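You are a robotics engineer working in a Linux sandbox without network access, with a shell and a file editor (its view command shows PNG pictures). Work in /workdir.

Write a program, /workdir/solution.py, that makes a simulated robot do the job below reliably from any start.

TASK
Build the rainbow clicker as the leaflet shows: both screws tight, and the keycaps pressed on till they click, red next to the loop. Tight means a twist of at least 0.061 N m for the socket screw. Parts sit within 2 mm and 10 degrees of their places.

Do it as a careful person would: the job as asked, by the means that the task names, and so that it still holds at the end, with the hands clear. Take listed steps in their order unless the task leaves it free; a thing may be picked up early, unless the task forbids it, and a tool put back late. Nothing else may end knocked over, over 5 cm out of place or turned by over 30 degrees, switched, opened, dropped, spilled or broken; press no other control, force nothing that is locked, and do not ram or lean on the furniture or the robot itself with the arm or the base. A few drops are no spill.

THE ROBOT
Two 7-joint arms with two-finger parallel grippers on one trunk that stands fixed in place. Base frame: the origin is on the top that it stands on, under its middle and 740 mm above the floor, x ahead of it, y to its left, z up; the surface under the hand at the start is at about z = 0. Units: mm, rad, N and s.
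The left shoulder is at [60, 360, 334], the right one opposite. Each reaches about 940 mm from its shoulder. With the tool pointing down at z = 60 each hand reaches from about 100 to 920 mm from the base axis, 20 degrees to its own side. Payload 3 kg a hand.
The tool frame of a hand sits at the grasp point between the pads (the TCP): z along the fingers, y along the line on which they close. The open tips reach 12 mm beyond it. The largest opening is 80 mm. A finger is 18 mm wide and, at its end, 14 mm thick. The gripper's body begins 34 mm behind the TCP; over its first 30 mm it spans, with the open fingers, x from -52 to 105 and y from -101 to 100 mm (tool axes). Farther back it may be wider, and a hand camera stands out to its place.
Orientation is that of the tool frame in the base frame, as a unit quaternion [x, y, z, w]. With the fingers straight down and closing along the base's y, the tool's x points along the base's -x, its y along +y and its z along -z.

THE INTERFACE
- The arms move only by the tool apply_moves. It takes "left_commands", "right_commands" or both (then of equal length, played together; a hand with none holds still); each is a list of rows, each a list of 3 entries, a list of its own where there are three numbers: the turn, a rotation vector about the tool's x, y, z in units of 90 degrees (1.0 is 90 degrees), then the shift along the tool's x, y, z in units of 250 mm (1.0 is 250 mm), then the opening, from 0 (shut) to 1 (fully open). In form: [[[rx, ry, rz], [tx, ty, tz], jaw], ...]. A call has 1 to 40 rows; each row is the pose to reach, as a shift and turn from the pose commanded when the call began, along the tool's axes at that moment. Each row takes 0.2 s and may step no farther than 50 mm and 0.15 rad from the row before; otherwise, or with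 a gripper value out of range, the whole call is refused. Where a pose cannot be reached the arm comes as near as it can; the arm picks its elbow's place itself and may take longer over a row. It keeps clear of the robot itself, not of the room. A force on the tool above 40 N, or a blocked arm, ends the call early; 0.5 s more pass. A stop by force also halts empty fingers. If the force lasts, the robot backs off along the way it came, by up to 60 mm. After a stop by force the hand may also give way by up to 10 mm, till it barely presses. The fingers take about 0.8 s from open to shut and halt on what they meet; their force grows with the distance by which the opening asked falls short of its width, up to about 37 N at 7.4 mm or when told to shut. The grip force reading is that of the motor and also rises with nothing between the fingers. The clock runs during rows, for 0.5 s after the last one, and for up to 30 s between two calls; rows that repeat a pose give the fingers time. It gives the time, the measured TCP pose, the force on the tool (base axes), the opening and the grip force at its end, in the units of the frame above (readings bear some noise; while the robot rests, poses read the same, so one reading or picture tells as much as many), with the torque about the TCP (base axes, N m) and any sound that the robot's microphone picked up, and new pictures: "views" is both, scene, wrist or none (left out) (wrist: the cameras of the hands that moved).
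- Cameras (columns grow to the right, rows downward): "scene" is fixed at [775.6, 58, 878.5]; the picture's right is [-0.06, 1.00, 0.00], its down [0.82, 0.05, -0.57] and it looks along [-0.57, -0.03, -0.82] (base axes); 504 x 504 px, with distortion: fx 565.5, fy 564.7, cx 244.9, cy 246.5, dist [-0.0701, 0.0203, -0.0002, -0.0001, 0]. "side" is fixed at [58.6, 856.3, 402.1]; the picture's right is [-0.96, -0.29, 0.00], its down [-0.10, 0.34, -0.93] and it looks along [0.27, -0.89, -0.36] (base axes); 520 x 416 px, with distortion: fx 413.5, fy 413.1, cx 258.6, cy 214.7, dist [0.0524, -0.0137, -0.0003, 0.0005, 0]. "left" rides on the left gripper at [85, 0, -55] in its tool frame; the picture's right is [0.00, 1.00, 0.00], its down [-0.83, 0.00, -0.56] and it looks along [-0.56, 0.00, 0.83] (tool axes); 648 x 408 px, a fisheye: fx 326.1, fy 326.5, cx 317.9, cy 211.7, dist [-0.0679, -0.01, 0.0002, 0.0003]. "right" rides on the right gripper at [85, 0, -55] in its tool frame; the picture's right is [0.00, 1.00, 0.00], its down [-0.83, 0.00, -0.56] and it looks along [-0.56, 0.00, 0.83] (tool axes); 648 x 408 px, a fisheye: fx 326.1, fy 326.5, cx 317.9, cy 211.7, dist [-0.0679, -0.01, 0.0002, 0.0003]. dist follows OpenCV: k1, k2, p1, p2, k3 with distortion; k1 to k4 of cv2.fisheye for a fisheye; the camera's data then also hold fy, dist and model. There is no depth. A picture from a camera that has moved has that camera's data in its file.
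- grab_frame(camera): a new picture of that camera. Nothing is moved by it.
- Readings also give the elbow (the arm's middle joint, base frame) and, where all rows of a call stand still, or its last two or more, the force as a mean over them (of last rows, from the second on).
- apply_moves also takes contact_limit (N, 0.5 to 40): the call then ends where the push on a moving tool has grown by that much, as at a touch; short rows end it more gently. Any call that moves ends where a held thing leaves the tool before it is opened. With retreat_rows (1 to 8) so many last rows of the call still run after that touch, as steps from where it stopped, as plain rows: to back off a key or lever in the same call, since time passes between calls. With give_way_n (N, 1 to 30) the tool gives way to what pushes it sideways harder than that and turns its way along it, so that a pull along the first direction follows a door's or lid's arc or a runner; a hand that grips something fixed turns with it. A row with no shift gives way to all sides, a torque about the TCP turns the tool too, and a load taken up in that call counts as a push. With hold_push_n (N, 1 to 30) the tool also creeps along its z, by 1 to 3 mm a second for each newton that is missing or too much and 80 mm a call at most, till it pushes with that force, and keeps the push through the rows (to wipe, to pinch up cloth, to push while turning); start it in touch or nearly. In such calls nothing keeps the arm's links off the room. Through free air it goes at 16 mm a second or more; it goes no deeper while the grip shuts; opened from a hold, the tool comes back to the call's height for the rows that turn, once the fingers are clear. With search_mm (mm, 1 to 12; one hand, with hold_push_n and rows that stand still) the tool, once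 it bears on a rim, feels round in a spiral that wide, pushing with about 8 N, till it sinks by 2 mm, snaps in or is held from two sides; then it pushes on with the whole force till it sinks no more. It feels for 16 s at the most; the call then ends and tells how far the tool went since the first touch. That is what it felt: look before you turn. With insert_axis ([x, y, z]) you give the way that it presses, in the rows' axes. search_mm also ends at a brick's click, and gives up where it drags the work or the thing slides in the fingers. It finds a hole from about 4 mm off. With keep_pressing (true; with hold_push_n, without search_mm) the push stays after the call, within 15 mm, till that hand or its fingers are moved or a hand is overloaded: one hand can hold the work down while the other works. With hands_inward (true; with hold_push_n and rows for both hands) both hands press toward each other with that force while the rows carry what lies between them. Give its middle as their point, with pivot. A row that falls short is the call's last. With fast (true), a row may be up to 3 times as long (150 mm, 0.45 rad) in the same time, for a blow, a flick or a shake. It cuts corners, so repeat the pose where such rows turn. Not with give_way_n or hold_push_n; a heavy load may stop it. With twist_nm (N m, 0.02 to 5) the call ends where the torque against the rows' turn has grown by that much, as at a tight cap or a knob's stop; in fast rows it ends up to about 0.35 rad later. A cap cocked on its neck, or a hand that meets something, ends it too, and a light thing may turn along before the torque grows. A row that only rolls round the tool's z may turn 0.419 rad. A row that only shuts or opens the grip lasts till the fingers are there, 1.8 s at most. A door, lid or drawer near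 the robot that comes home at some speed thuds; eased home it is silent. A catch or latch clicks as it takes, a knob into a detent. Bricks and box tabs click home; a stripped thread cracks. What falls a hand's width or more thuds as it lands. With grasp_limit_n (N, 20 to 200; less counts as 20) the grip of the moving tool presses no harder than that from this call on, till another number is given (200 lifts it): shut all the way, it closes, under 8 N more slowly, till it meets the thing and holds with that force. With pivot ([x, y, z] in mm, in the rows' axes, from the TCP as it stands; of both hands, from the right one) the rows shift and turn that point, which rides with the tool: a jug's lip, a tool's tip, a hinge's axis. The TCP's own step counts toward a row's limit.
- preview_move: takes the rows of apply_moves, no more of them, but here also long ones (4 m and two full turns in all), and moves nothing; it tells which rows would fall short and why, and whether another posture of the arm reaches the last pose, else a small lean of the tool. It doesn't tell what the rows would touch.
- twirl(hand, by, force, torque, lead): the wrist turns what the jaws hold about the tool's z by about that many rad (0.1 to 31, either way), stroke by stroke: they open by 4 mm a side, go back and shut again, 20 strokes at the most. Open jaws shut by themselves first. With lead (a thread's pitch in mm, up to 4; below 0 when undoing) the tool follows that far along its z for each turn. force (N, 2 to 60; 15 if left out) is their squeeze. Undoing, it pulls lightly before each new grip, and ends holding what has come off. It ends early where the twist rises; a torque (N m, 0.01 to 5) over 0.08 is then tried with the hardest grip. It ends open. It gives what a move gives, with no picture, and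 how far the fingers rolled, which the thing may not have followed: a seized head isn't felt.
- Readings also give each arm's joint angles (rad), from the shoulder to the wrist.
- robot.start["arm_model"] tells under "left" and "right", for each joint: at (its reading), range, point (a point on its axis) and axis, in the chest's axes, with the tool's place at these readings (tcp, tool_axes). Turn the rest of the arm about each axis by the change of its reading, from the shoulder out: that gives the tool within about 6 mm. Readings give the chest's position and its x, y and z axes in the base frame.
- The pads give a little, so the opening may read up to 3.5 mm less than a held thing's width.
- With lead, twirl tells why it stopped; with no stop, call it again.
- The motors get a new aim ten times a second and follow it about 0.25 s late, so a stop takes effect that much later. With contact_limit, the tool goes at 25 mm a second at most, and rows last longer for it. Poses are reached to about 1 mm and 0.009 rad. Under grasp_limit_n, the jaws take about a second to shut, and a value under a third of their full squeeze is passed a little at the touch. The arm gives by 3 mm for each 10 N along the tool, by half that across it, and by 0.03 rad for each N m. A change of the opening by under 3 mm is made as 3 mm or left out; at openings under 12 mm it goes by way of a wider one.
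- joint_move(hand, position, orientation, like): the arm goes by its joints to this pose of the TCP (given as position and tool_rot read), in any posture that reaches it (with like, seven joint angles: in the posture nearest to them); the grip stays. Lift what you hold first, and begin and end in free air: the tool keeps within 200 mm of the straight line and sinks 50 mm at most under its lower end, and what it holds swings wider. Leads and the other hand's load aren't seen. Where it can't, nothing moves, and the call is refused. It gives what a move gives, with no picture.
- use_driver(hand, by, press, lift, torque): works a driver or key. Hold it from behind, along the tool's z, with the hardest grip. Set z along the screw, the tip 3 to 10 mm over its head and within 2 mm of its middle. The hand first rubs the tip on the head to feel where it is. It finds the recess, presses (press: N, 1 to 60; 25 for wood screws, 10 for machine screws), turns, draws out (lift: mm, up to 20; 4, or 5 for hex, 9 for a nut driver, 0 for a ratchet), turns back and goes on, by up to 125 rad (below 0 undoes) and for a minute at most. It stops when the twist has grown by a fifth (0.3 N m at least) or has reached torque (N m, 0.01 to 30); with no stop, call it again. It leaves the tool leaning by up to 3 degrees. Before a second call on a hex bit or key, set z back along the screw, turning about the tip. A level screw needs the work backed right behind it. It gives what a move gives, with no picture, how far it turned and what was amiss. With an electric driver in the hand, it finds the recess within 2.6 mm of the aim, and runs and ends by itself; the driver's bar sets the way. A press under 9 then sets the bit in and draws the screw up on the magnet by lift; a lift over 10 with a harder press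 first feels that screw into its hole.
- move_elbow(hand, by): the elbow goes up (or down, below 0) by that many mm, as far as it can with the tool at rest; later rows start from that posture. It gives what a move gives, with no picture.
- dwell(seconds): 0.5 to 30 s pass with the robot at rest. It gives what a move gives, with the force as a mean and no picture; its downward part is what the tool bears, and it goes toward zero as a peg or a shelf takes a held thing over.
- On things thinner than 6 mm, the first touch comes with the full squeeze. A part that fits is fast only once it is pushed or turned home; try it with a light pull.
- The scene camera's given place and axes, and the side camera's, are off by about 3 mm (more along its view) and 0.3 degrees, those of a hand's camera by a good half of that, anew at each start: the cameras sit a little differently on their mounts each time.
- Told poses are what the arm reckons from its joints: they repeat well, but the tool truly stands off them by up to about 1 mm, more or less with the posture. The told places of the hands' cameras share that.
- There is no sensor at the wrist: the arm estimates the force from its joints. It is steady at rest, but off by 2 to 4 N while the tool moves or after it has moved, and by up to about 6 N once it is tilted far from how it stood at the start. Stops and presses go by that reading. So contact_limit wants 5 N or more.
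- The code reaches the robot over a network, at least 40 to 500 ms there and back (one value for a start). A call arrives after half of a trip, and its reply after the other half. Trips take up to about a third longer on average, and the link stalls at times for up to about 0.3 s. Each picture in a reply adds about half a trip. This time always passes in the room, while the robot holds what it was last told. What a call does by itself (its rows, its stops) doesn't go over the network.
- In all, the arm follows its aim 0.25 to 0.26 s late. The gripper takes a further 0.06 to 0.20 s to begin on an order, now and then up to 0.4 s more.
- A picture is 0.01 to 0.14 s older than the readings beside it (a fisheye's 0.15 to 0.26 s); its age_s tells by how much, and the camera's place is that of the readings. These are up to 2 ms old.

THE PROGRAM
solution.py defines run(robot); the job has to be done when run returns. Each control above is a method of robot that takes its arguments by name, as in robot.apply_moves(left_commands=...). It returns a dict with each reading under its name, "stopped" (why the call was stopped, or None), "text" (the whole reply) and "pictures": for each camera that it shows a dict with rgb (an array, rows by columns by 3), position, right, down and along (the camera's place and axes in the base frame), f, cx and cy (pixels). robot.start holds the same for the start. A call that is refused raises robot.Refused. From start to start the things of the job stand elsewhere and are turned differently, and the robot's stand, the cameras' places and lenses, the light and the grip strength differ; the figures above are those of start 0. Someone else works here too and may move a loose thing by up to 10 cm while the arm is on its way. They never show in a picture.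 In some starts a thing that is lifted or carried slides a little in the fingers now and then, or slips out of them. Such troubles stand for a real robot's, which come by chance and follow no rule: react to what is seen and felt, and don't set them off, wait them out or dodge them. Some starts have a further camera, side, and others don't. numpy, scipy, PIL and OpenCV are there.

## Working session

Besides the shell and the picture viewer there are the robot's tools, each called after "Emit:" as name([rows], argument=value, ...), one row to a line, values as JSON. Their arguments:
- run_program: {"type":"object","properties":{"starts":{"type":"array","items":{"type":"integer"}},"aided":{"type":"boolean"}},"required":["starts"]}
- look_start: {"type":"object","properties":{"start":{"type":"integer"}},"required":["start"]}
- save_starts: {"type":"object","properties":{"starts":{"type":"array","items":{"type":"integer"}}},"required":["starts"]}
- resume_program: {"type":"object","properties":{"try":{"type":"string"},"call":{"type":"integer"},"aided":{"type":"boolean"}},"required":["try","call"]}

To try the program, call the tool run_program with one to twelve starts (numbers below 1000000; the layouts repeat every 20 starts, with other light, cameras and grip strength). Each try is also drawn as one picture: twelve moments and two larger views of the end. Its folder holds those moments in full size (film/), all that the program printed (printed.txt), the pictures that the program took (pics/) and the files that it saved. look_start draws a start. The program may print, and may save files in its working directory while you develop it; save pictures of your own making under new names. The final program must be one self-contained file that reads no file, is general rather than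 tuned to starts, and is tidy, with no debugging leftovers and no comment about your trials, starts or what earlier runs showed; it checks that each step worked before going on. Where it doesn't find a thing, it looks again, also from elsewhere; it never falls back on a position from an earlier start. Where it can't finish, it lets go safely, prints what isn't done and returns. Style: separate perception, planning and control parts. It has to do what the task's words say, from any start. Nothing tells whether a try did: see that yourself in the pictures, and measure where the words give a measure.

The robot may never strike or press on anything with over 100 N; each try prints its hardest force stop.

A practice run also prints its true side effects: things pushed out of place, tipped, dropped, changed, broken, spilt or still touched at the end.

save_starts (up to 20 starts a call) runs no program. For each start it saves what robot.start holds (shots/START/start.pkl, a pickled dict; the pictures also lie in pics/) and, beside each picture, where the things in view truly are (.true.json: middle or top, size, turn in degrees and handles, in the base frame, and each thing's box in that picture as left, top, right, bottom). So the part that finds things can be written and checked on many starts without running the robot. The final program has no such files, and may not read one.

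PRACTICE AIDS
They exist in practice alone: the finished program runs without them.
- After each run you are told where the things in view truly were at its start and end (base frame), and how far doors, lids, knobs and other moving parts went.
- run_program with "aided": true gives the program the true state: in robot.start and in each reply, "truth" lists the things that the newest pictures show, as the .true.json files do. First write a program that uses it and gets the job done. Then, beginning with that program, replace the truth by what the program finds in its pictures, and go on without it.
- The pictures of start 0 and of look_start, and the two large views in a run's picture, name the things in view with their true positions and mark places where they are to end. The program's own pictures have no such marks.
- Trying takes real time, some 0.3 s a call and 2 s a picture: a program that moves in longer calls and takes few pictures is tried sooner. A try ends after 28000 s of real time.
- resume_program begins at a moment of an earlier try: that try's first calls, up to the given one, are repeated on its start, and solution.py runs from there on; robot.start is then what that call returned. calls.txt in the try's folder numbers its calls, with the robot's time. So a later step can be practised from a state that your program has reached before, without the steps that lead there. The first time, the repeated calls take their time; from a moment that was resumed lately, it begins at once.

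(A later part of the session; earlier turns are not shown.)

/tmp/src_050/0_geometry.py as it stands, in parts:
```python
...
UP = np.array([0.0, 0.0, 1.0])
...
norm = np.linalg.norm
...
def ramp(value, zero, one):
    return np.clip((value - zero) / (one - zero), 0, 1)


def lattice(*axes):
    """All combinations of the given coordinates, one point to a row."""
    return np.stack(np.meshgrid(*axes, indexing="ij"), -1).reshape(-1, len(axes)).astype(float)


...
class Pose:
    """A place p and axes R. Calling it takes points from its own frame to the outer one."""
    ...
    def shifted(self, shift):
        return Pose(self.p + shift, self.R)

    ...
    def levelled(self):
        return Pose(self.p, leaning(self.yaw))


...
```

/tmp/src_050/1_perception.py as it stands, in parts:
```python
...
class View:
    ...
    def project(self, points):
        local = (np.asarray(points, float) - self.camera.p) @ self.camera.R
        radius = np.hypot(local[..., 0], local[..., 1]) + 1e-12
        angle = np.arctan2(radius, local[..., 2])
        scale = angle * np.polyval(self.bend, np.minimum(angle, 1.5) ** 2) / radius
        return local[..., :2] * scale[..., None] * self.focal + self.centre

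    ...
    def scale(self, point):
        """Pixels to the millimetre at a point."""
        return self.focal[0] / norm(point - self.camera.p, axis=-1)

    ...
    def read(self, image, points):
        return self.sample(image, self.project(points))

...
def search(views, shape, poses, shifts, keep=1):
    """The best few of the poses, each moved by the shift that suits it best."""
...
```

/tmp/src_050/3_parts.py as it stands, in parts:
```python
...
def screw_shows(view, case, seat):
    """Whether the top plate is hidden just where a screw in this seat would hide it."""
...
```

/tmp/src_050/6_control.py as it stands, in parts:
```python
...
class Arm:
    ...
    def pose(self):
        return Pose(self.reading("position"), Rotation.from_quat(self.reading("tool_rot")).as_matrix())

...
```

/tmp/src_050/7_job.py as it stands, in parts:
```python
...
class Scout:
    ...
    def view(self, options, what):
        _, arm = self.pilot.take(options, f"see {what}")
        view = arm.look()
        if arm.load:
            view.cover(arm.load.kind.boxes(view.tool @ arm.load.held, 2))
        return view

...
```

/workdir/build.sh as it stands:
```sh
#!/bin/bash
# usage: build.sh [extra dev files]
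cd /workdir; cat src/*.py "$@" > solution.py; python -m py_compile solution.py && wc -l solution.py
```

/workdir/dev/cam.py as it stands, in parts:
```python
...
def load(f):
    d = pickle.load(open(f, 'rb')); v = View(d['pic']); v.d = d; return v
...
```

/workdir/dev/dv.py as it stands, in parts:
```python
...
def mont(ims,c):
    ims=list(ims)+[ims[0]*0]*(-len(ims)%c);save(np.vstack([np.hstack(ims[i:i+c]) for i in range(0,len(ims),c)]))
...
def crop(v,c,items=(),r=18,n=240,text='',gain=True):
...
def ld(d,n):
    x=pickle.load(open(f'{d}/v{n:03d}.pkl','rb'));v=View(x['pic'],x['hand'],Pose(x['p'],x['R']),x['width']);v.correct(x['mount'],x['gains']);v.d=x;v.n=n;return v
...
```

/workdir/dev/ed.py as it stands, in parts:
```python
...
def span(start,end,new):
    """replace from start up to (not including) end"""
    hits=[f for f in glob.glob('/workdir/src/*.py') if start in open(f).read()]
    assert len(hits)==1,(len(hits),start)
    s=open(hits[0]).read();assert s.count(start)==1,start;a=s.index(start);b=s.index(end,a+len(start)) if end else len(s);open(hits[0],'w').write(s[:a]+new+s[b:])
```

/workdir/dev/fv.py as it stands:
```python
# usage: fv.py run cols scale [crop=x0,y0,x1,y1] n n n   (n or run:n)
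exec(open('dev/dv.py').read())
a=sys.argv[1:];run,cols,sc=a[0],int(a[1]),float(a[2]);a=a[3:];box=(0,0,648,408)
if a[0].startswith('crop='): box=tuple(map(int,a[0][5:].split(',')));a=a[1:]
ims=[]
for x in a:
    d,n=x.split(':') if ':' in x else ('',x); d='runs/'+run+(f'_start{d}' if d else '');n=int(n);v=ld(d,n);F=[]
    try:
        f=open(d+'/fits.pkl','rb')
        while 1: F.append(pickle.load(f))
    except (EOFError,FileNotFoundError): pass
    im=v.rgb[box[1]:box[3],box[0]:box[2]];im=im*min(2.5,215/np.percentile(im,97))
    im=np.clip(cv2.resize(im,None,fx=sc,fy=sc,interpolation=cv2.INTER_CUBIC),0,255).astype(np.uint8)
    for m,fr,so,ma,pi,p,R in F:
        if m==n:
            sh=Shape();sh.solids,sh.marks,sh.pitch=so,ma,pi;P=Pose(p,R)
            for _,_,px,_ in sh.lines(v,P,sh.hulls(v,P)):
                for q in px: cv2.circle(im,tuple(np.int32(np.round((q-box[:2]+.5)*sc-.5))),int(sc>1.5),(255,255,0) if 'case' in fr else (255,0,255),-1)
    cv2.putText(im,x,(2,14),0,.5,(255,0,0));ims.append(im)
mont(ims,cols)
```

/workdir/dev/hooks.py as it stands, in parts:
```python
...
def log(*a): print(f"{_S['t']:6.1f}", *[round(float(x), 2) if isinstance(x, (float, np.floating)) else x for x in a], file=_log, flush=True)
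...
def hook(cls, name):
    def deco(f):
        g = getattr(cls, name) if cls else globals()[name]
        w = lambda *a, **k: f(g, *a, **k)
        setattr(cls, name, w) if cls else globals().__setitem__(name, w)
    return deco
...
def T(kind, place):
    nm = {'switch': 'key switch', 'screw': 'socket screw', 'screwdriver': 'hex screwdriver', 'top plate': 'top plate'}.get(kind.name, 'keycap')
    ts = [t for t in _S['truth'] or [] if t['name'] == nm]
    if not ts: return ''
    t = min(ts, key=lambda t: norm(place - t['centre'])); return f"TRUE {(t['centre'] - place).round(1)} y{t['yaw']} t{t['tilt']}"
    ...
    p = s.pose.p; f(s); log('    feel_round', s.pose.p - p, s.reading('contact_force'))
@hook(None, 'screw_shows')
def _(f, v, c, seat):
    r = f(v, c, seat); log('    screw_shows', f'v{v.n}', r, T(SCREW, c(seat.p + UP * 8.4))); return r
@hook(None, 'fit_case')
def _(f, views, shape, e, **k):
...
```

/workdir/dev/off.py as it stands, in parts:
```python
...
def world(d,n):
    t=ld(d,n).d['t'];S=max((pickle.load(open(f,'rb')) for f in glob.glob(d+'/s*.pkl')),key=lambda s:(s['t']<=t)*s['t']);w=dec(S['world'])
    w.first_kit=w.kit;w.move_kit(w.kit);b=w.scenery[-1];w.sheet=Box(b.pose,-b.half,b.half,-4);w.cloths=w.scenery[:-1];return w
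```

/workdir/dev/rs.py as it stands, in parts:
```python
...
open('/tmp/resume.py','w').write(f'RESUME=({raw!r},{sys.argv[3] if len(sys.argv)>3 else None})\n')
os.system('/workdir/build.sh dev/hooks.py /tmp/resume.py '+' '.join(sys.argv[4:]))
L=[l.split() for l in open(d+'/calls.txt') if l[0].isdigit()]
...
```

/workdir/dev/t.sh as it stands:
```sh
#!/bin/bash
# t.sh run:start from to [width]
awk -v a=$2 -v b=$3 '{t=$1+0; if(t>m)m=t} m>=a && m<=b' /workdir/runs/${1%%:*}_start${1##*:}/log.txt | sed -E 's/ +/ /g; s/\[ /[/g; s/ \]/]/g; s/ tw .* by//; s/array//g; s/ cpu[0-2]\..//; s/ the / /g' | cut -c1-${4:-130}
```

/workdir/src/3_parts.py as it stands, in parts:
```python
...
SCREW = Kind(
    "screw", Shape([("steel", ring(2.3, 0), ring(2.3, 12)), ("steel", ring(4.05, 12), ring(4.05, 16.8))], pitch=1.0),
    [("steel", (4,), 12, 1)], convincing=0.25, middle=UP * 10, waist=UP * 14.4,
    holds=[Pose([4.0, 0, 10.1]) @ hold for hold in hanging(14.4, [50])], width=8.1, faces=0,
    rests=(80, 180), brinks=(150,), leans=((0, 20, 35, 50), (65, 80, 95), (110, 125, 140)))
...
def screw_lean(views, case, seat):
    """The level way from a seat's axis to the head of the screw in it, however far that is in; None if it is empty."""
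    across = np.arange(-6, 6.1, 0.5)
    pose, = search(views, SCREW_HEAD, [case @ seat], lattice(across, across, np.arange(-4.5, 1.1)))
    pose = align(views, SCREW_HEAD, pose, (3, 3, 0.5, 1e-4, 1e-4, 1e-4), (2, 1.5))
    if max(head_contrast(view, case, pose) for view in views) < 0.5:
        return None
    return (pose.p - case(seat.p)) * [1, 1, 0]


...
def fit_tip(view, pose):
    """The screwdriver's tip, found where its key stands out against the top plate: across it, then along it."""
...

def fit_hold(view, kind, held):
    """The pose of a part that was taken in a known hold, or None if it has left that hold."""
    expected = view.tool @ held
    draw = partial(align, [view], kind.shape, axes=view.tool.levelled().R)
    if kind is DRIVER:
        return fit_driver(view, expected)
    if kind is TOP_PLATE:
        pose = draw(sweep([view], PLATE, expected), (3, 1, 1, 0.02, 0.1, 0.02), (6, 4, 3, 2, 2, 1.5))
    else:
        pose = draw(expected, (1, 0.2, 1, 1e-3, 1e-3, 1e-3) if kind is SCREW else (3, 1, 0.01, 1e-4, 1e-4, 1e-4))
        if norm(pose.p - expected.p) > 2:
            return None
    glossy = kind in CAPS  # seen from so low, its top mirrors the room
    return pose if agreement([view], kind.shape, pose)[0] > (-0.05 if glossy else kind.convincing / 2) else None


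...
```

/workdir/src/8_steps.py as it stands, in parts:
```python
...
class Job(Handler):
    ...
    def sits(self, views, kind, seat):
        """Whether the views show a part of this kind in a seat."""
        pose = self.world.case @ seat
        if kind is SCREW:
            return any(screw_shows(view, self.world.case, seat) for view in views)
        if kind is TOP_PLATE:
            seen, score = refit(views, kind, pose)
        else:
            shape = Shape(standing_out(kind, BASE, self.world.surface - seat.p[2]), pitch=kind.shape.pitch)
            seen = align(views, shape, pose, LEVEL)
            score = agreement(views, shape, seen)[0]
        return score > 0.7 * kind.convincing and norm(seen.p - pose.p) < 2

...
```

```bash
cd /workdir && cat dev/off.py dev/ed.py; ls runs | cut -c1-3 | uniq | tr '\n' ' '; df -h /workdir | tail -1; sed -n 1,140p src/1_perception.py
```

```text
exec(open('/workdir/dev/dv.py').read())
sys.path.insert(0,'/workdir/dev')
from census import census
def chains(s=0):
    st=pickle.load(open(f'/workdir/shots/{s}/start.pkl','rb'))
    chest=Pose(st["chest position"],turn(turn_vector(np.transpose(st["chest axes"]))))
    return {h:Chain(st["arm_model"][h],chest) for h in HANDS}
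KINDS={k.name:k for k in [SWITCH,SCREW,TOP_PLATE,DRIVER]+CAPS}
def dec(x):
    if isinstance(x,tuple) and x[0]=='K': return KINDS[x[1]]
    if isinstance(x,tuple) and x[0]=='O': o=object.__new__(globals()[x[1]]); vars(o).update({k:dec(v) for k,v in x[2].items()}); return o
    return [dec(v) for v in x] if isinstance(x,list) else x
def P(p): return f"{p.p.round()} y{p.yaw/DEG:.0f} t{p.tilt/DEG:.0f}" if p else None
def synth(s):
    T=census()[s];by=lambda n:[t for t in T if n in t['name']]
    d=by('top plate')[0];kit=Pose([*d['centre'][:2],d['centre'][2]+3],leaning(d['yaw']*DEG))@Pose(-PLATE_REST);tb=kit.p[2]-8
    L=by('leaflet');lf=Pose([*kit([0,270,0])[:2],tb],leaning(0,LEAFLET_LEAN))
    if L:
        R=leaning(wrap(L[0]['yaw']*DEG,np.pi/2),LEAFLET_LEAN);lf=Pose(np.array(L[0]['centre'])-R[:,2]*152,R)
    cl=[Box(Pose([*t['centre'][:2],0]),(-90,-90,tb),(90,90,70),3) for t in by('shirt')][:2]
    w=World(kit,lf,cl);w.parts=[Part(TOP_PLATE,kit@Pose(PLATE_REST),measured=True,flat=True),Part(DRIVER,w.holder,measured=True,flat=True)]
    for nm,ks in(('key switch',[SWITCH]*6),('socket screw',[SCREW]*2),('keycap',CAPS)):
        for t,k in zip(by(nm),ks):
            c=np.array(t['centre']);mid=UP*(k.corners[:,2].max()/2);best=[]
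            for h in np.arange(0,360,90 if t['tilt'] in(0,80,100,123,92) else 15):
                R=leaning((t['yaw']+h)*DEG,t['tilt']*DEG,-h*DEG);p=Pose(c-R@mid,R)
                best.append((min(0,Boxes(w.floors+w.fixtures).gap(Boxes(k.boxes(BASE)),p)+1.5),-h,p))
            p=max(best,key=lambda b:b[:2])[2];flat=min(abs(t['tilt']-r) for r in k.rests)<2
            if flat: p=k.standing(p,w.floor(c))
            w.parts.append(Part(k,p,1,True,flat))
    return w,Handling(Planner(chains(s),w))
def world(d,n):
    t=ld(d,n).d['t'];S=max((pickle.load(open(f,'rb')) for f in glob.glob(d+'/s*.pkl')),key=lambda s:(s['t']<=t)*s['t']);w=dec(S['world'])
    w.first_kit=w.kit;w.move_kit(w.kit);b=w.scenery[-1];w.sheet=Box(b.pose,-b.half,b.half,-4);w.cloths=w.scenery[:-1];return w
import glob
def rep(old,new,count=1):
    hits=[f for f in glob.glob('/workdir/src/*.py') if old in open(f).read()]
    assert len(hits)==1,(len(hits),old[:80])
    s=open(hits[0]).read();assert count==0 or s.count(old)==count,(s.count(old),old[:80]);open(hits[0],'w').write(s.replace(old,new))
def span(start,end,new):
    """replace from start up to (not including) end"""
    hits=[f for f in glob.glob('/workdir/src/*.py') if start in open(f).read()]
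    assert len(hits)==1,(len(hits),start)
    s=open(hits[0]).read();assert s.count(start)==1,start;a=s.index(start);b=s.index(end,a+len(start)) if end else len(s);open(hits[0],'w').write(s[:a]+new+s[b:])
002 003 004 005 006 007 008 009 010 011 012 013 014 015 016 017 018 019 020 021 022 023 024 025 026 027 028 029 030 031 032 033 034 035 036 037 038 039 041 042 043 045 046 047 048 049 050 /dev/vda        252G   20G   62G  25% /
# ======================================================================================
# Perception: pictures
# ======================================================================================

CAP_COLOURS = ("red", "orange", "yellow", "green", "blue", "purple")
# Lowest and highest hue (degrees) and least saturation of each paint under white light.
PAINTS = {
    "red": (-20, 7, 0.3), "orange": (9, 24, 0.45), "yellow": (40, 66, 0.32),
    "green": (100, 148, 0.25), "blue": (200, 240, 0.3), "purple": (252, 305, 0.22),
    "teal": (158, 187, 0.25), "stem": (194, 226, 0.33), "wood": (24, 40, 0.24), "handle": (72, 150, 0.3),
}
LOOKALIKES = (("stem", "blue"), ("green", "handle"))
EDGE_DIRECTIONS = 8
NO_SHIFT = np.zeros((1, 3))


class View:
    """One picture of a hand's fisheye camera."""

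    def __init__(self, picture, hand, tool, opening):
        left, _, right = np.linalg.svd(np.column_stack([picture[k] for k in ("right", "down", "along")]))
        self.told = Pose(picture["position"], left @ right)
        self.picture, self.hand, self.tool, self.opening = picture, hand, tool, opening
        self.focal = np.array([picture["f"], picture["fy"]])
        self.centre = np.array([picture["cx"], picture["cy"]])
        self.bend = np.r_[picture["dist"][::-1], 1.0]
        self.correct(np.zeros(6), np.ones(3))

    def correct(self, mount, gains):
        """Starts afresh from the picture, with the camera's true mount and its white balance."""
        for name in ("smooth", "edges"):
            vars(self).pop(name, None)
        self.camera, self.gains, self.maps = self.told.nudged(mount), np.float32(gains), {}
        self.clear = np.zeros(self.picture["rgb"].shape[:2], np.uint8)
        cv2.circle(self.clear, [int(c) for c in self.centre], int(0.95 * self.focal[0]), 1, -1)
        self.clear[:3] = self.clear[-3:] = 0
        self.cover(finger_boxes(self.tool, self.opening))
        rim = self.project(self.tool(lattice([21], np.linspace(-110, 110, 23), [-31])))
        cv2.fillPoly(self.clear, [np.int32(np.vstack([rim, rim[::-1] + [0, 300]]))], 0)

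    def cover(self, boxes):
        """Rules out the pixels that these boxes take up."""
        self.clear = self.uncovered(boxes)

    def uncovered(self, boxes):
        """The clear pixels that these boxes do not take up."""
        mask = self.clear.copy()
        for box in boxes:
            points = box.points(3 if box.half.max() < 30 else 9, box.margin)
            points = points[unit(points - self.camera.p) @ self.camera.R[:, 2] > 0.1]
            if len(points):
                cv2.fillConvexPoly(mask, cv2.convexHull(np.int32(np.round(self.project(points)))), 0)
        return mask

    def project(self, points):
        local = (np.asarray(points, float) - self.camera.p) @ self.camera.R
        radius = np.hypot(local[..., 0], local[..., 1]) + 1e-12
        angle = np.arctan2(radius, local[..., 2])
        scale = angle * np.polyval(self.bend, np.minimum(angle, 1.5) ** 2) / radius
        return local[..., :2] * scale[..., None] * self.focal + self.centre

    def rays(self, pixels):
        flat = (np.asarray(pixels, float) - self.centre) / self.focal
        angle = bent = norm(flat, axis=-1, keepdims=True) + 1e-12
        for _ in range(8):
            angle = bent / np.polyval(self.bend, angle ** 2)
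        return np.concatenate([flat / bent * np.sin(angle), np.cos(angle)], -1) @ self.camera.R.T

    def hit(self, pixels, height):
        rays = self.rays(pixels)
        return self.camera.p + rays * (height - self.camera.p[2]) / np.minimum(rays[..., 2:], -1e-3)

    def scale(self, point):
        """Pixels to the millimetre at a point."""
        return self.focal[0] / norm(point - self.camera.p, axis=-1)

    def sample(self, image, pixels):
        flat = np.float32(pixels).reshape(-1, 2)
        rows = np.resize(flat, (len(flat) // 1024 + 1, 1024, 2))
        values = cv2.remap(image, rows, None, cv2.INTER_LINEAR).reshape(-1, *image.shape[2:])
        return values[:len(flat)].reshape(np.shape(pixels)[:-1] + image.shape[2:])

    def read(self, image, points):
        return self.sample(image, self.project(points))

    def sees(self, points):
        return self.read(self.clear, points) > 0

    @property
    def rgb(self):
        return np.float32(self.picture["rgb"] * self.gains)

    @cached_property
    def smooth(self):
        return cv2.GaussianBlur(self.rgb, (0, 0), 0.8)

    def glitter(self):
        """How surely each pixel lies in fine detail that is more than grain and runs more than one way."""
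        light = cv2.GaussianBlur(self.smooth, (0, 0), 2)
        detail = (self.smooth - light) / (light.mean(2, keepdims=True) + 25)
        dx, dy = cv2.Sobel(detail, -1, 1, 0) / 8, cv2.Sobel(detail, -1, 0, 1) / 8
        xx, yy, xy = (cv2.GaussianBlur((a * b).sum(2), (0, 0), 2) for a, b in ((dx, dx), (dy, dy), (dx, dy)))
        weakest = np.sqrt(np.maximum(0, 0.47 * (xx + yy) - np.hypot((xx - yy) / 2, xy)))
        grain = np.median(weakest[self.clear > 0]) + 0.001
        return ramp(weakest, 1.1 * grain, 2.8 * grain)

    def tint(self, name):
        """How surely each pixel shows a paint, from 0 to 1."""
        hue, saturation, value = cv2.split(cv2.cvtColor(self.smooth, cv2.COLOR_RGB2HSV))
        if name == "black":
            backdrop = cv2.medianBlur(np.uint8(np.minimum(value, 254)), 81)
            return ramp(value / (backdrop + 1), 0.62, 0.38) * ramp(saturation, 0.6, 0.4)
        if name == "plain":
            return ramp(saturation, 0.42, 0.22)
        if name == "grey":
            return self.tint("plain") * (1 - self.paint("black"))
        if name == "steel":
            return 0.35 + 0.45 * self.glitter()
        low, high, least = PAINTS[name]
        if name == "orange":  # it looks yellower where the red channel is burnt out
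            high = high + 7 * (self.picture["rgb"][..., 0] > 248)
        beyond = np.abs(wrap(hue - (low + high) / 2, 360)) - (high - low) / 2
        return ramp(beyond, 2, -2) * ramp(saturation, least - 0.07, least + 0.07) * ramp(saturation * value, 5, 11)

    def paint(self, name):
        """The tint of the clear pixels, kept for the next time."""
        if name not in self.maps:
            self.maps[name] = np.float32(self.tint(name) * self.clear)
        return self.maps[name]

    @cached_property
    def edges(self):
        """For each direction across an edge, how surely each pixel lies on such an edge."""
        light = cv2.GaussianBlur(self.smooth.mean(2), (0, 0), 4) + 25
        dx, dy = (cv2.Sobel(self.smooth, -1, *order) / 8 / light[..., None] for order in ((1, 0), (0, 1)))
        angles = np.arange(EDGE_DIRECTIONS) * np.pi / EDGE_DIRECTIONS
        slope = np.array([norm(dx * np.float32(np.cos(a)) + dy * np.float32(np.sin(a)), axis=2) for a in angles])
        along = np.roll(slope, EDGE_DIRECTIONS // 2, 0)
        return np.float16((slope - along) / (slope + along + 0.07) * self.clear)
```

```bash
cd /workdir && cat dev/dv.py | head -40; python - <<'E'
import sys; sys.path.insert(0,'dev'); from ed import *
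rep("""            return any(screw_shows(view, self.world.case, seat) for view in views)""","""            return screw_lean(views, self.world.case, seat) is not None""")
rep("for view in views) < 0.5:\n        return None\n    return (pose.p","for view in views) < 0.4:\n        return None\n    return (pose.p")
s=open('dev/hooks.py').read()
a=s.index("@hook(None, 'screw_shows')");b=s.index("@hook(None, 'fit_case')")
s=s[:a]+"""@hook(None, 'screw_lean')
def _(f, vs, c, seat):
    r = f(vs, c, seat); log('    screw_lean', [v.n for v in vs], r, T(SCREW, c(seat.p + UP * 8.4))); return r
"""+s[b:]
open('dev/hooks.py','w').write(s)
E
./build.sh
cat > dev/t_tip.py <<'E'
exec(open('/workdir/dev/off.py').read())
import re
cases=[]
for d in sorted(glob.glob('runs/0[345]*_start*')):
    if int(d[5:8])<37: continue
    try: L=open(d+'/log.txt').read().split('\n')
    except: continue
    for i,l in enumerate(L):
        if '    tip ' in l:
            m=re.search(r'fit_case v(\d+)',L[i-1])
            sp=[x for x in L[i+1:i+4] if 'spin' in x or 'SETBACK' in x]
            if m: cases.append((d,int(m[1]),sp[0][:110] if sp else ''))
pickle.dump(cases,open('/tmp/tipcases.pkl','wb'));print(len(cases))
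E
python dev/t_tip.py
```

```text
import glob,pickle,sys,time
exec(compile(''.join(open(f).read() for f in sorted(glob.glob('/workdir/src/*.py'))),'sol','exec'))
np.set_printoptions(precision=2,suppress=True,linewidth=170)
def old(f):
    d=pickle.load(open(f,'rb'));v=View(d['pic'],d['hand'],Pose(d['p'],d['R']),d['width']);v.d=d;return v
def save(im,f='/workdir/pics/a.png'): im=np.clip(im,0,255).astype(np.uint8);cv2.imwrite(f,np.ascontiguousarray(im[...,::-1]) if im.ndim==3 else im)
def mont(ims,c):
    ims=list(ims)+[ims[0]*0]*(-len(ims)%c);save(np.vstack([np.hstack(ims[i:i+c]) for i in range(0,len(ims),c)]))
def drawbox(im,v,b,col=(255,0,0)):
    P=b.points()
    for i in range(8):
        for k in (1,2,4):
            if not i&k: cv2.polylines(im,[np.int32(v.project(np.linspace(P[i],P[i|k],12)))],False,col)
def crop(v,c,items=(),r=18,n=240,text='',gain=True):
    uv=v.project(c);h=r*v.scale(c);k=n/(2*h);M=np.float32([[k,0,n/2-k*uv[0]],[0,k,n/2-k*uv[1]]])
    im=cv2.warpAffine(v.rgb,M,(n,n),flags=cv2.INTER_CUBIC)
    if gain: im=im*min(3,200/np.percentile(im,97))
    im=np.clip(im,0,255).astype(np.uint8)
    for sh,p in items:
        for _,_,px,_ in sh.lines(v,p,sh.hulls(v,p)):
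            for q in px: cv2.circle(im,tuple(np.int32(np.round((q-uv)*k+n/2))),1,(255,0,255),-1)
    cv2.putText(im,text,(2,12),0,.42,(255,255,0));return im
def ld(d,n):
    x=pickle.load(open(f'{d}/v{n:03d}.pkl','rb'));v=View(x['pic'],x['hand'],Pose(x['p'],x['R']),x['width']);v.correct(x['mount'],x['gains']);v.d=x;v.n=n;return v
def wld(d,n):
    x=ld(d,n).d;kit=Pose(*x['kit']);cal={}
    for f in sorted(glob.glob(d+'/v*.pkl'))[::-1]:
        y=pickle.load(open(f,'rb'));cal.setdefault(y['hand'],(y['mount'],y['gains']))
        if len(cal)==2:break
    V=[ld(d,k) for k in range(2*len(SURVEY))]
    for v in V:v.correct(*cal[v.hand])
    return World(kit,find_leaflet(V,kit),find_cloths(V,kit)),V
MID={'switch':9.3,'screw':8.5}
2722 solution.py
100
```

```bash
cd /workdir && cat > dev/t_tip2.py <<'E'
exec(open('/workdir/dev/off.py').read())
cases=pickle.load(open('/tmp/tipcases.pkl','rb'))
def fit_tip2(view, pose):
    red, green, _ = cv2.split(view.smooth)
    along, across, _ = view.tool.levelled().R.T
    steps = np.arange(-14, 14.01, 0.1)
    scans = view.read(view.smooth, pose(lattice([0], [0], np.arange(0, 18.0)))[:, None] + np.outer(steps, across))
    edges = np.sqrt(norm(np.gradient(scans, axis=1), axis=2)).mean(0)
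    pairs = np.max([np.roll(edges, half) * np.roll(edges, -half) for half in range(18, 24)], 0)
    pose = pose.shifted(across * steps[(pairs * (np.abs(steps) < 3.5)).argmax()])
    scan = view.read((green - red)/(green+red+20), pose.p + np.outer([-0.6, 0, 0.6], across)[:, None] + np.outer(steps, along)).mean(0)
    rises = scan[10:] - np.maximum.accumulate(scan)[:-10]
    return pose.p + along * (steps[rises.argmax() + 5] - 1.7)
ims=[];D=[]
for d,n,sp in cases:
    v=ld(d,n);pose=v.tool@Pose(*v.d['held'][1:]);a=fit_tip(v,pose);b=fit_tip2(v,pose);R=v.tool.levelled().R
    da,db=(a-pose.p)@R,(b-pose.p)@R;D.append(db[0]-da[0])
    if abs(da[0]-db[0])>0.9 or 'miss' in sp or abs(da[0])>4:
        im=crop(v,pose.p,r=14,n=200,text=f'{d[5:8]}:{d[14:]}:{n}')
        uv=v.project(pose.p);k=200/(2*14*v.scale(pose.p))
        for p,c in((a,(255,0,0)),(b,(255,255,0))):
            cv2.circle(im,tuple(np.int32((v.project(p+R[:,0]*1.7)-uv)*k+100)),2,c,-1)
        ims.append(im);print(d[5:],n,da[:2].round(1),db[0].round(1),'miss' in sp)
print(np.percentile(D,[5,25,50,75,95]));mont(ims[:28],7)
E
python dev/t_tip2.py
```

```text
039_start40 86 [-0.1 -0.2] -1.3 False
039_start40 88 [-2.  -0.4] -6.7 False
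039_start41 89 [-0.1 -0.4] -1.9 False
039_start43 83 [-0.3  0.1] -2.4 False
039_start43 89 [0.6 0.4] -1.1 False
039_start46 83 [-0.7 -0.6] -2.2 False
039_start46 85 [-0.5  0.1] -1.7 False
039_start48 106 [-1.   0.5] -5.2 False
039_start50 106 [-1.4  0.1] -6.3 False
039_start52 103 [-0.3  0.7] -1.9 False
039_start53 89 [ 3.4 -3.4] -2.5 True
039_start53 91 [0.8 0.7] -4.9 False
039_start53 97 [-0.9  0.5] -13.6 False
039_start54 91 [-1.7 -0.6] -13.4 False
039_start54 93 [-2.1  0.6] -4.3 False
039_start54 95 [-2.  -0.1] -3.4 False
039_start54 109 [-1.2  0.1] -2.5 False
039_start55 81 [ 0.6 -0. ] -0.5 False
039_start55 83 [-1.6  0.9] -2.9 False
039_start58 91 [-1.1 -0.3] -2.2 False
039_start58 97 [-1.6 -0.2] -6.0 False
039_start59 91 [-0.5 -0. ] -10.4 False
039_start59 93 [-0.5 -0.5] -1.5 False
047_start52 212 [-0.  -0.7] -4.2 False
047_start53 87 [-2.3 -0.6] -3.2 False
047_start53 93 [-2.3  0.3] -10.1 False
047_start62 93 [-1.9 -0. ] -13.4 False
047_start62 170 [-1.3 -1. ] -15.2 False
047_start64 90 [-0.4 -0.6] -7.9 False
047_start67 112 [-0.2 -0.5] -3.1 False
047_start67 114 [-0.4 -0. ] -2.0 False
047_start71 83 [-0.9  0.3] -12.3 False
047_start71 85 [-0.6 -0.4] -1.9 False
047_start73 85 [0.2 0.1] -0.8 False
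047_start73 91 [0.2 0.2] -1.8 False
047_start73 93 [-0.   0.1] -1.6 False
047_start73 107 [-0.1 -0. ] -1.6 False
047_start73 109 [0.5 0.2] -0.8 False
047_start77 92 [0.6 0.3] -9.2 False
047_start77 94 [-0.3 -0.1] 0.8 False
047_start96 87 [-0.8 -0.4] 0.3 False
047_start96 89 [-0.7  0.5] -2.4 False
049_start102 127 [-3.4  0.5] -4.5 False
049_start102 133 [-0.3 -0. ] -1.6 False
049_start103 88 [-0.4  0.2] -5.2 False
049_start103 94 [0.6 0.4] -0.7 False
049_start104 91 [-3.4  0.2] -4.5 False
049_start108 107 [-0.4 -0.2] -4.6 False
049_start108 109 [-0.9 -0.1] -2.0 False
049_start108 121 [ 0.4 -3. ] -0.9 False
049_start110 183 [-0.5  0.4] -2.7 False
049_start114 155 [ 0.2 -0.5] -14.2 False
049_start115 157 [-0.5 -0.1] -1.7 False
049_start115 159 [-0.7 -0.1] -3.4 False
049_start73 98 [-0.4 -0.3] -1.7 False
049_start73 100 [-0.7 -0.1] -2.0 False
050_start112 383 [1.1 0.3] -8.1 False
050_start113 112 [ 1.9 -0.3] -6.9 False
050_start113 114 [5.7 0.4] -9.0 False
050_start113 120 [-0.4 -0.2] -1.8 False
050_start118 90 [ 0.1 -0.4] -5.4 False
050_start118 99 [ 0.1 -0.5] -4.4 False
050_start120 88 [-0.3  0.2] -4.6 False
050_start120 90 [-0.3 -0.5] -1.3 False
050_start121 133 [-0.7 -0.5] -2.5 False
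050_start123 80 [ 3.8 -0.7] -9.6 True
050_start123 82 [ 1.5 -0. ] -14.7 False
050_start123 88 [ 1.5 -0.3] -9.9 True
050_start123 90 [-1.8 -0.2] -14.3 False
050_start123 96 [-10.4  -0.8] -5.6 True
050_start123 98 [ 3.7 -0.6] -2.7 True
050_start123 104 [-0.5 -0.2] -4.7 True
050_start123 106 [-0.2 -0. ] -15.2 True
050_start123 140 [-0.1 -0.2] -8.2 True
050_start123 142 [-0.1 -0.6] -9.4 True
050_start123 148 [-0.1 -0.2] -12.9 False
050_start124 86 [ 0.5 -1. ] -0.9 False
050_start124 103 [-1.6 -0.3] -11.0 False
050_start127 110 [-3.   0.4] -7.0 False
050_start129 91 [ 5. -1.] -5.0 True
050_start129 93 [ 3.8 -0.7] -1.6 False
050_start131 83 [-0.3  0.3] -5.9 False
[-13.42  -5.75  -1.65  -1.07  -0.19]
```

View /workdir/pics/a.png

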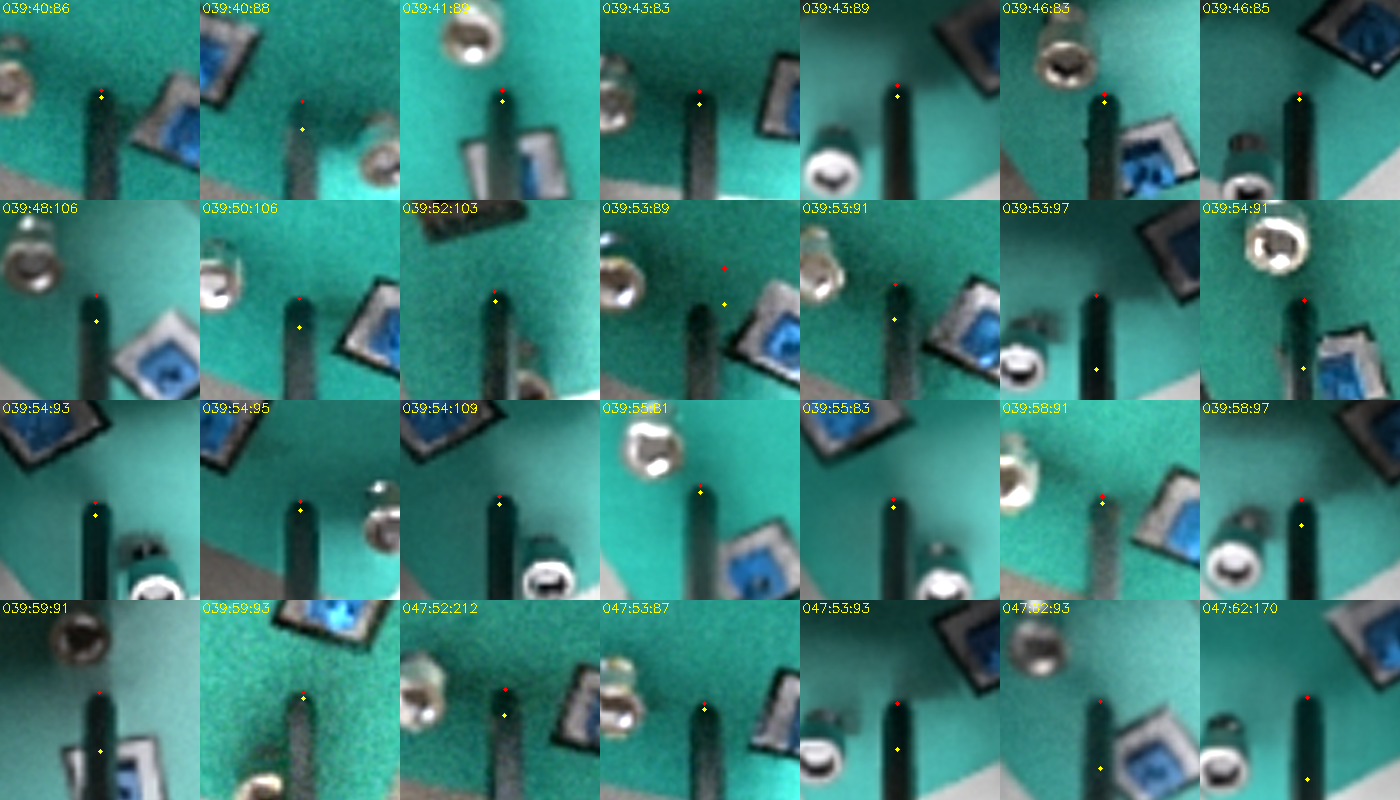

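```bash
cd /workdir && python - <<'E'
s=open('dev/t_tip2.py').read()
a=s.index("    scan = view.read((green");b=s.index("ims=[]")
s=s[:a]+'''    teal = np.log(np.maximum(green - red, 0) + 20)
    lines = view.read(teal, pose.p + np.outer([-3.2, -0.6, 0, 0.6, 3.2], across)[:, None] + np.outer(steps, along))
    scan = lines[1:4].mean(0)
    rises = scan[10:] - scan[:-10]
    before = np.minimum(lines[0], lines[4]) - scan
    rises = rises + 0.3*np.clip(before[:-10],0,0.3) - 0.3*np.clip(np.roll(before,-8)[10:],0,0.5)
    return pose.p + along * (steps[rises.argmax() + 5] - 1.7)
'''+s[b:]
open('dev/t_tip2.py','w').write(s)
E
python dev/t_tip2.py
```

```text
039_start53 89 [ 3.4 -3.4] -8.5 True
039_start59 91 [-0.5 -0. ] 11.1 False
047_start96 87 [-0.8 -0.4] 9.9 False
050_start113 112 [ 1.9 -0.3] -0.8 False
050_start113 114 [5.7 0.4] 4.1 False
050_start123 80 [ 3.8 -0.7] -0.2 True
050_start123 88 [ 1.5 -0.3] 1.0 True
050_start123 96 [-10.4  -0.8] 10.8 True
050_start123 98 [ 3.7 -0.6] 3.3 True
050_start123 104 [-0.5 -0.2] 11.8 True
050_start123 106 [-0.2 -0. ] -0.2 True
050_start123 140 [-0.1 -0.2] 0.1 True
050_start123 142 [-0.1 -0.6] -0.1 True
050_start129 87 [-2.1 -0.8] 11.0 False
050_start129 89 [0.6 0.4] 11.0 False
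050_start129 91 [ 5. -1.] -0.4 True
050_start131 83 [-0.3  0.3] -12.8 False
[-1.66 -0.3  -0.2   0.   10.41]
```

View /workdir/pics/a.png

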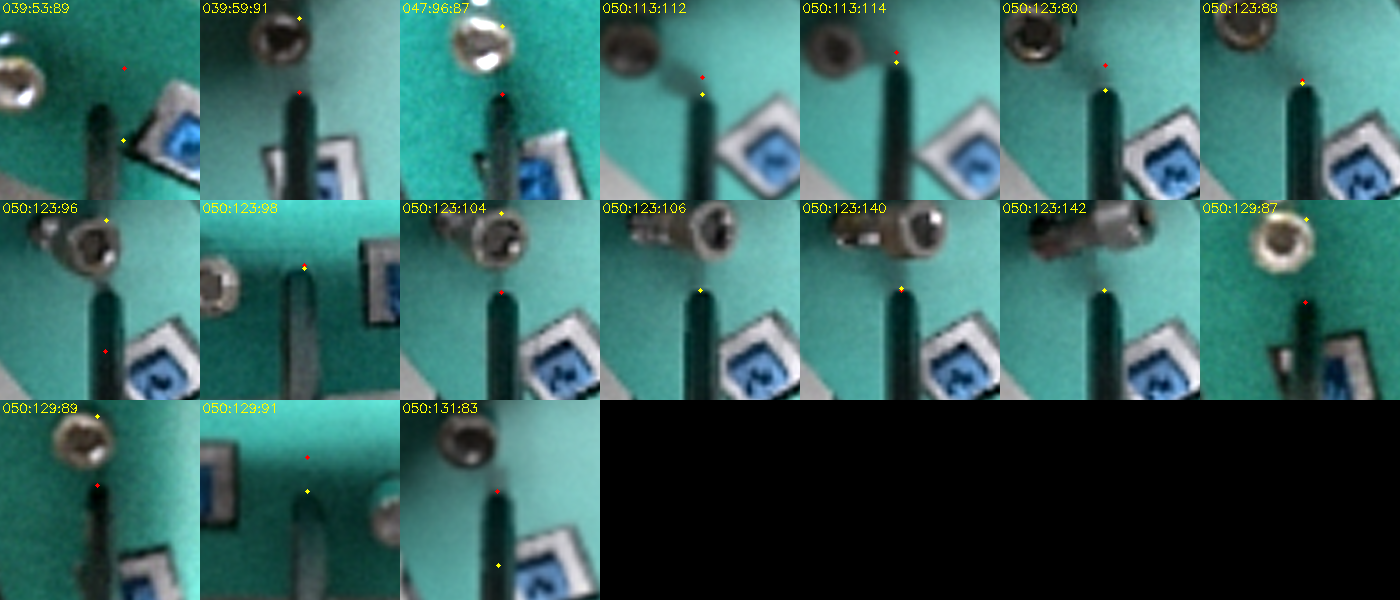

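```bash
cd /workdir && python - <<'E'
s=open('dev/t_tip2.py').read()
a=s.index("    teal = np.log");b=s.index("ims=[]")
s=s[:a]+'''    teal = np.log(np.maximum(green - red, 0) + 20)
    scan = view.read(teal, pose.p + np.outer([-0.6, 0, 0.6], across)[:, None] + np.outer(steps, along)).mean(0)
    rises = scan[10:] - (scan + np.maximum.accumulate(scan))[:-10] / 2 - 0.02 * np.abs(steps[5:-5] - 1.5)
    return pose.p + along * (steps[rises.argmax() + 5] - 1.5)
'''+s[b:]
open('dev/t_tip2.py','w').write(s)
E
python dev/t_tip2.py
```

```text
039_start53 89 [ 3.4 -3.4] -0.0 True
050_start113 112 [ 1.9 -0.3] 0.1 False
050_start113 114 [5.7 0.4] 0.9 False
050_start123 80 [ 3.8 -0.7] -0.0 True
050_start123 88 [ 1.5 -0.3] 1.1 True
050_start123 96 [-10.4  -0.8] -5.3 True
050_start123 98 [ 3.7 -0.6] 3.5 True
050_start123 104 [-0.5 -0.2] -0.3 True
050_start123 106 [-0.2 -0. ] -0.0 True
050_start123 140 [-0.1 -0.2] -0.0 True
050_start123 142 [-0.1 -0.6] 0.1 True
050_start129 91 [ 5. -1.] -0.0 True
[-0.56 -0.1   0.1   0.2   0.2 ]
```

```bash
cd /workdir && cat > dev/t_tip3.py <<'E'
exec(open('/workdir/dev/off.py').read())
import os
cases=pickle.load(open('/tmp/tipcases.pkl','rb'))
fix={('050_start113',112):-0.6,('050_start113',114):4.3,('050_start123',80):0,('050_start123',96):0,('050_start129',91):-0.2}
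steps = np.arange(-14, 14.01, 0.1);S=[]
if not os.path.exists('/tmp/tipS.pkl'):
  for d,n,sp in cases:
    if (d[5:],n)==('039_start53',89): continue
    v=ld(d,n);pose=v.tool@Pose(*v.d['held'][1:]);a=fit_tip(v,pose);R=v.tool.levelled().R;da=(a-pose.p)@R
    L=v.read(v.smooth,pose.p+R[:,1]*da[1]+np.outer([-3.2,-.6,0,.6,3.2],R[:,1])[:,None]+np.outer(steps,R[:,0]))
    S.append((d[5:],n,fix.get((d[5:],n),da[0]),L))
  pickle.dump(S,open('/tmp/tipS.pkl','wb'))
S=pickle.load(open('/tmp/tipS.pkl','rb'))
res=[]
for k,c,m,pr,sd in itertools.product((1,.7,.5,0),(10,20,40),(0,.5,1),(0,.005,.01,.02),(0,.5,1)):
    E=[]
    for d,n,t,L in S:
        q=np.log(np.maximum(L[...,1]-k*L[...,0],0)+c);scan=q[1:4].mean(0);side=q[[0,4]].mean(0)
        r=scan[10:]-((1-m)*scan+m*np.maximum.accumulate(scan))[:-10]-pr*np.abs(steps[5:-5]-1.5)-sd*np.maximum(0,side[10:]-side[:-10])
        E.append(steps[r.argmax()+5]-t)
    E=np.array(E);md=np.median(E);res.append(((np.abs(E-md)>.9).sum(),round(np.abs(E-md).clip(0,1).mean(),3),k,c,m,pr,sd,round(md,2),[(S[i][0][9:],S[i][1]) for i in np.nonzero(np.abs(E-md)>.9)[0]]))
for r in sorted(res)[:16]: print(*r)
E
python dev/t_tip3.py
```

```text
0 0.156 0.7 40 0.5 0.005 0.5 1.6 []
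0 0.156 0.7 40 0.5 0.005 1 1.6 []
0 0.157 0.7 40 1 0.005 0.5 1.6 []
0 0.157 0.7 40 1 0.005 1 1.6 []
0 0.16 0.7 40 0.5 0 0.5 1.6 []
0 0.161 0.7 40 1 0 0.5 1.6 []
0 0.163 0.7 10 0.5 0 1 1.5 []
0 0.165 0.7 10 1 0 1 1.5 []
0 0.165 0.7 20 0.5 0.005 0 1.5 []
0 0.165 0.7 20 1 0.005 0 1.5 []
0 0.166 0.7 10 0.5 0.01 0 1.5 []
0 0.166 0.7 40 0.5 0 1 1.6 []
0 0.166 0.7 40 1 0 1 1.6 []
0 0.167 0.7 10 0.5 0.01 0.5 1.5 []
0 0.167 0.7 10 1 0.01 0 1.5 []
0 0.167 0.7 20 0.5 0 0.5 1.5 []
```

```bash
cd /workdir && dev/t.sh 050:129 770 1010 150 | grep -v "take see\|fit_case\|press" | head -64
```

```text
 773.5 grip 23.5 [0.6 0.4 -1.] 26.5
 782.9 take bring screwdriver to its place right c32 [255.22 116.17 116.42] y-174.0 t180.0 [0.2 0.4 0.9 2.3 -0.5 0.6 -2.9]
 783.7 fit_driver v86 (([0., 0., 0.]), ([0., 0., 0.]), 'TRUE [0.4 0.5 -0.6] y135.0 t1')
 793.2 tip [0.46 0. 85.16] -> [-1.63 0.8 85.14]
 804.4 spin [-94.5 0.9 15.7] 13.2 -> [-95.2 0.5 13.3] [-0. 4. 3.] 4.35 
 818.1 spin [-94.7 1.2 14.7] 9.9 -> [-95.2 0.2 12.6] [-0. 0. 6.] 4.34 
 830.1 spin [-95.2 -0. 15.5] 13.0 -> [-95.4 0.5 11.7] [1. 2. 2.] 4.36 
 843.1 spin [-94.5 0.4 15.1] 13.9 -> [-95.5 0.2 11.5] [-1. 0. 4.] 4.34 
 856.1 spin [-94.1 0.3 14.4] 13.8 -> [-96.2 -0. 13.9] [-2. -0. 12.] 4.35 
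 866.1 spin [-94.2 1.2 13.8] 10.5 -> [-95. -0. 10.4] [-2. 2. 3.] 4.34 
 880.4 spin [-94.5 0.7 13.4] 13.4 -> [-94.8 0.4 9.9] [-1. 0. 3.] 4.35 
 890.6 spin [-94.8 1.5 12.9] 11.8 -> [-95.2 0.6 10.9] [0. 1. 6.] 4.34 
 901.0 spin [-94.5 1.5 12.2] 10.2 -> [-94.6 1.2 8.8] [-3. 2. 0.] 4.35 
 912.7 spin [-94.2 1.4 11.7] 10.6 -> [-94.1 1.3 11.4] [2. -1. 1.] 2.18 STOP
 914.6 spin [-94.1 1.3 11.4] 0.6 -> [-93.8 1.6 11.8] [-1. 1. 0.] 0.5 
 924.6 spin [-94.2 -0.1 11.6] 10.1 -> [-95.9 0.1 10.] [1. 2. 6.] 4.35 
 937.6 spin [-94.8 -0.1 11.2] 7.7 -> [-96.5 -0.5 11.2] [-0. 2. 8.] 4.34 
 950.7 spin [-95.8 0.3 11.1] 9.7 -> [-97.2 -0.2 11.2] [-1. 1. 10.] 4.34 
 959.3 SETBACK key misses screw v87
 960.2 grip 23.5 [-1.3 1.3 0.8] 25.8
 967.6 take bring screwdriver to its place right c32 [253.55 115.02 116.42] y-174.0 t178.5 [1. 0.2 0.2 2.4 -0.1 0.5 -3.2]
 968.4 fit_driver v88 (([-6.23, 0.91, 0.]), ([3.9, 1.6, -0.]), 'TRUE [0.4 1.9 1.7] y135.0 t1')
 980.6 tip [-7.85 -0.11 84.99] -> [-5.88 -0.51 82.98]
 989.6 spin [-93.8 -0.5 11.9] 5.0 -> [-94.1 -0.4 10.9] [0. 2. -2.] 4.34 
1001.2 spin [-93.8 0.5 12.3] 8.5 -> [-94.2 0.2 11.1] [-1. -0. 5.] 4.34 
```

```bash
cd /workdir && python - <<'E'
import sys; sys.path.insert(0,'dev'); from ed import *
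span("    pose = pose.shifted(across * steps[(pairs","def fit_hold",'''    pose = pose.shifted(across * steps[(pairs * ramp(np.abs(steps), 6, 1.5)).argmax()])
    teal = np.log(np.maximum(green - 0.7 * red, 0) + 20)
    scan = view.read(teal, pose.p + np.outer([-0.6, 0, 0.6], across)[:, None] + np.outer(steps, along)).mean(0)
    rises = scan[10:] - np.maximum.accumulate(scan)[:-10] - 0.007 * np.abs(steps[5:-5] - 1.5)
    return pose.p + along * (steps[rises.argmax() + 5] - 1.5)


''')
E
python - <<'E'
exec(open('/workdir/dev/off.py').read())
S={(a,b):t for a,b,t,_ in pickle.load(open('/tmp/tipS.pkl','rb'))}
for d,n,sp in pickle.load(open('/tmp/tipcases.pkl','rb')):
    v=ld('/workdir/'+d,n);pose=v.tool@Pose(*v.d['held'][1:]);da=(fit_tip(v,pose)-pose.p)@v.tool.levelled().R
    if abs(da[1])>1.2 or abs(da[0]-S.get((d[5:],n),99))>0.6: print(d,n,da,S.get((d[5:],n)))
E
dev/t.sh 050:112 90 330 200 | head -30; python dev/fv.py 050 2 1.0 112:1 112:0 112:132 112:131
```

```text
runs/039_start53 89 [-2.3  0.6  0. ] None
runs/049_start108 121 [ 0.6 -2.9  0. ] 0.39999999999994973
runs/050_start113 114 [3.7 0.4 0. ] 4.3
runs/050_start123 88 [ 0.7 -0.3  0. ] 1.4999999999999234
 112.9 POSTURE left True [0.2 -0.23 0.89 2.22 2.7 -0.45 -3.22] [0.09 0.17 0.97 2.63 2.81 -0.44 -3.33] [-0.1 0.22 1.2 2.65 2.66 -0.45 -3.15]
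 112.9 change True 16s
 114.5 take touch case left c0 [210.17 147.72 31.46] y91.7 t180.0 [0.4 0.3 0.8 2.7 2.3 -0.3 -2.7]
 118.7 STOP left force on tool changed by as much as was asked None [2.2 0.9 3.3] 11.6
 118.7 press 6 went 3.2 to 27.44 [2.2 0.9 3.3] 11.6
 120.3 felt left -0.42 case z 19.66
 131.5 change True 11s
 137.6 take touch case right c0 [210.17 147.72 31.46] y-88.3 t180.0 [0.7 0.5 0.5 2.3 -0.5 0.5 0.1]
 142.4 press 6 went 2.6 to 28.04 [-0.4 -2.6 1.1] 11.4
 144.0 felt right 0.15 case z 19.66
 144.0 loop [np.float64(0.73), np.float64(0.19)]
 144.0 kit [210.15 147.75 3.52] y-88.3 t0.0 top[300. 150.]0.00 red[280. -50.]0.89 ora[212. -112.]0.88 yel[280. -6.]0.89 gre[156. -30.]0.87 blu[292. -104.]0.87 pur[140. -114.]0.84 swi[316. 16.]0.60 swi
 144.0 STEP 0 make_way real 142
 152.1 take push mat right c-42 [160.57 166.27 9.32] y-88.3 t180.0 [0.9 0.6 0.5 2.2 -0.6 0.5 0.2]
 177.8 fit_case v20 [0.93 20.44 -1.65] ag0.55 es0.90
 232.8 take push mat right c-42 [179.29 167.37 9.32] y-89.9 t180.0 [0.7 0.6 0.7 2.2 -0.8 0.6 0.4]
 251.1 elbow [-0.17 0.87 1.24 2.29 -1.18 0.74 -3.01] [0.28 0.4 0.79 2.37 -0.46 0.38 -3.46]
 259.9 fit_case v31 [1.55 19.41 -1.27] ag0.54 es0.90
 296.4 STEP 1 build_in switch real 294
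 302.2 take see switch left c2 [393.83 53.93 50.14] y180.0 t150.0 [0.1 0.5 0.5 2.2 0. 0.9 0.6]
 305.8 take see switch left c3 [359.01 26.25 67.51] y-120.0 t180.0 [0.6 0.3 0.2 2.6 -0.2 0.3 2.]
 306.8 fit switch [40, 41] [349.67 7.47 3.51] y30.6 t0.0 s0.71 True TRUE [0.3 0.5 0.2] y31.0 t0
 306.8 SETBACK found no way to take switch v41
 309.4 take see yellow keycap left c2 [318.49 44.54 59.46] y-150.0 t165.0 [0.2 0.3 0.6 2.6 0.2 0.3 1.1]
 317.0 take see yellow keycap left c3 [291.93 -11.21 66.51] y-0.0 t180.0 [0. 0.5 0.9 2.5 -0.9 0.5 -1.5]
 317.9 fit yellow keycap [42, 43] [310.96 -11.83 3.51] y1.2 t0.0 s0.90 True TRUE [0. 0.8 -0.] y-89.0 t0
```

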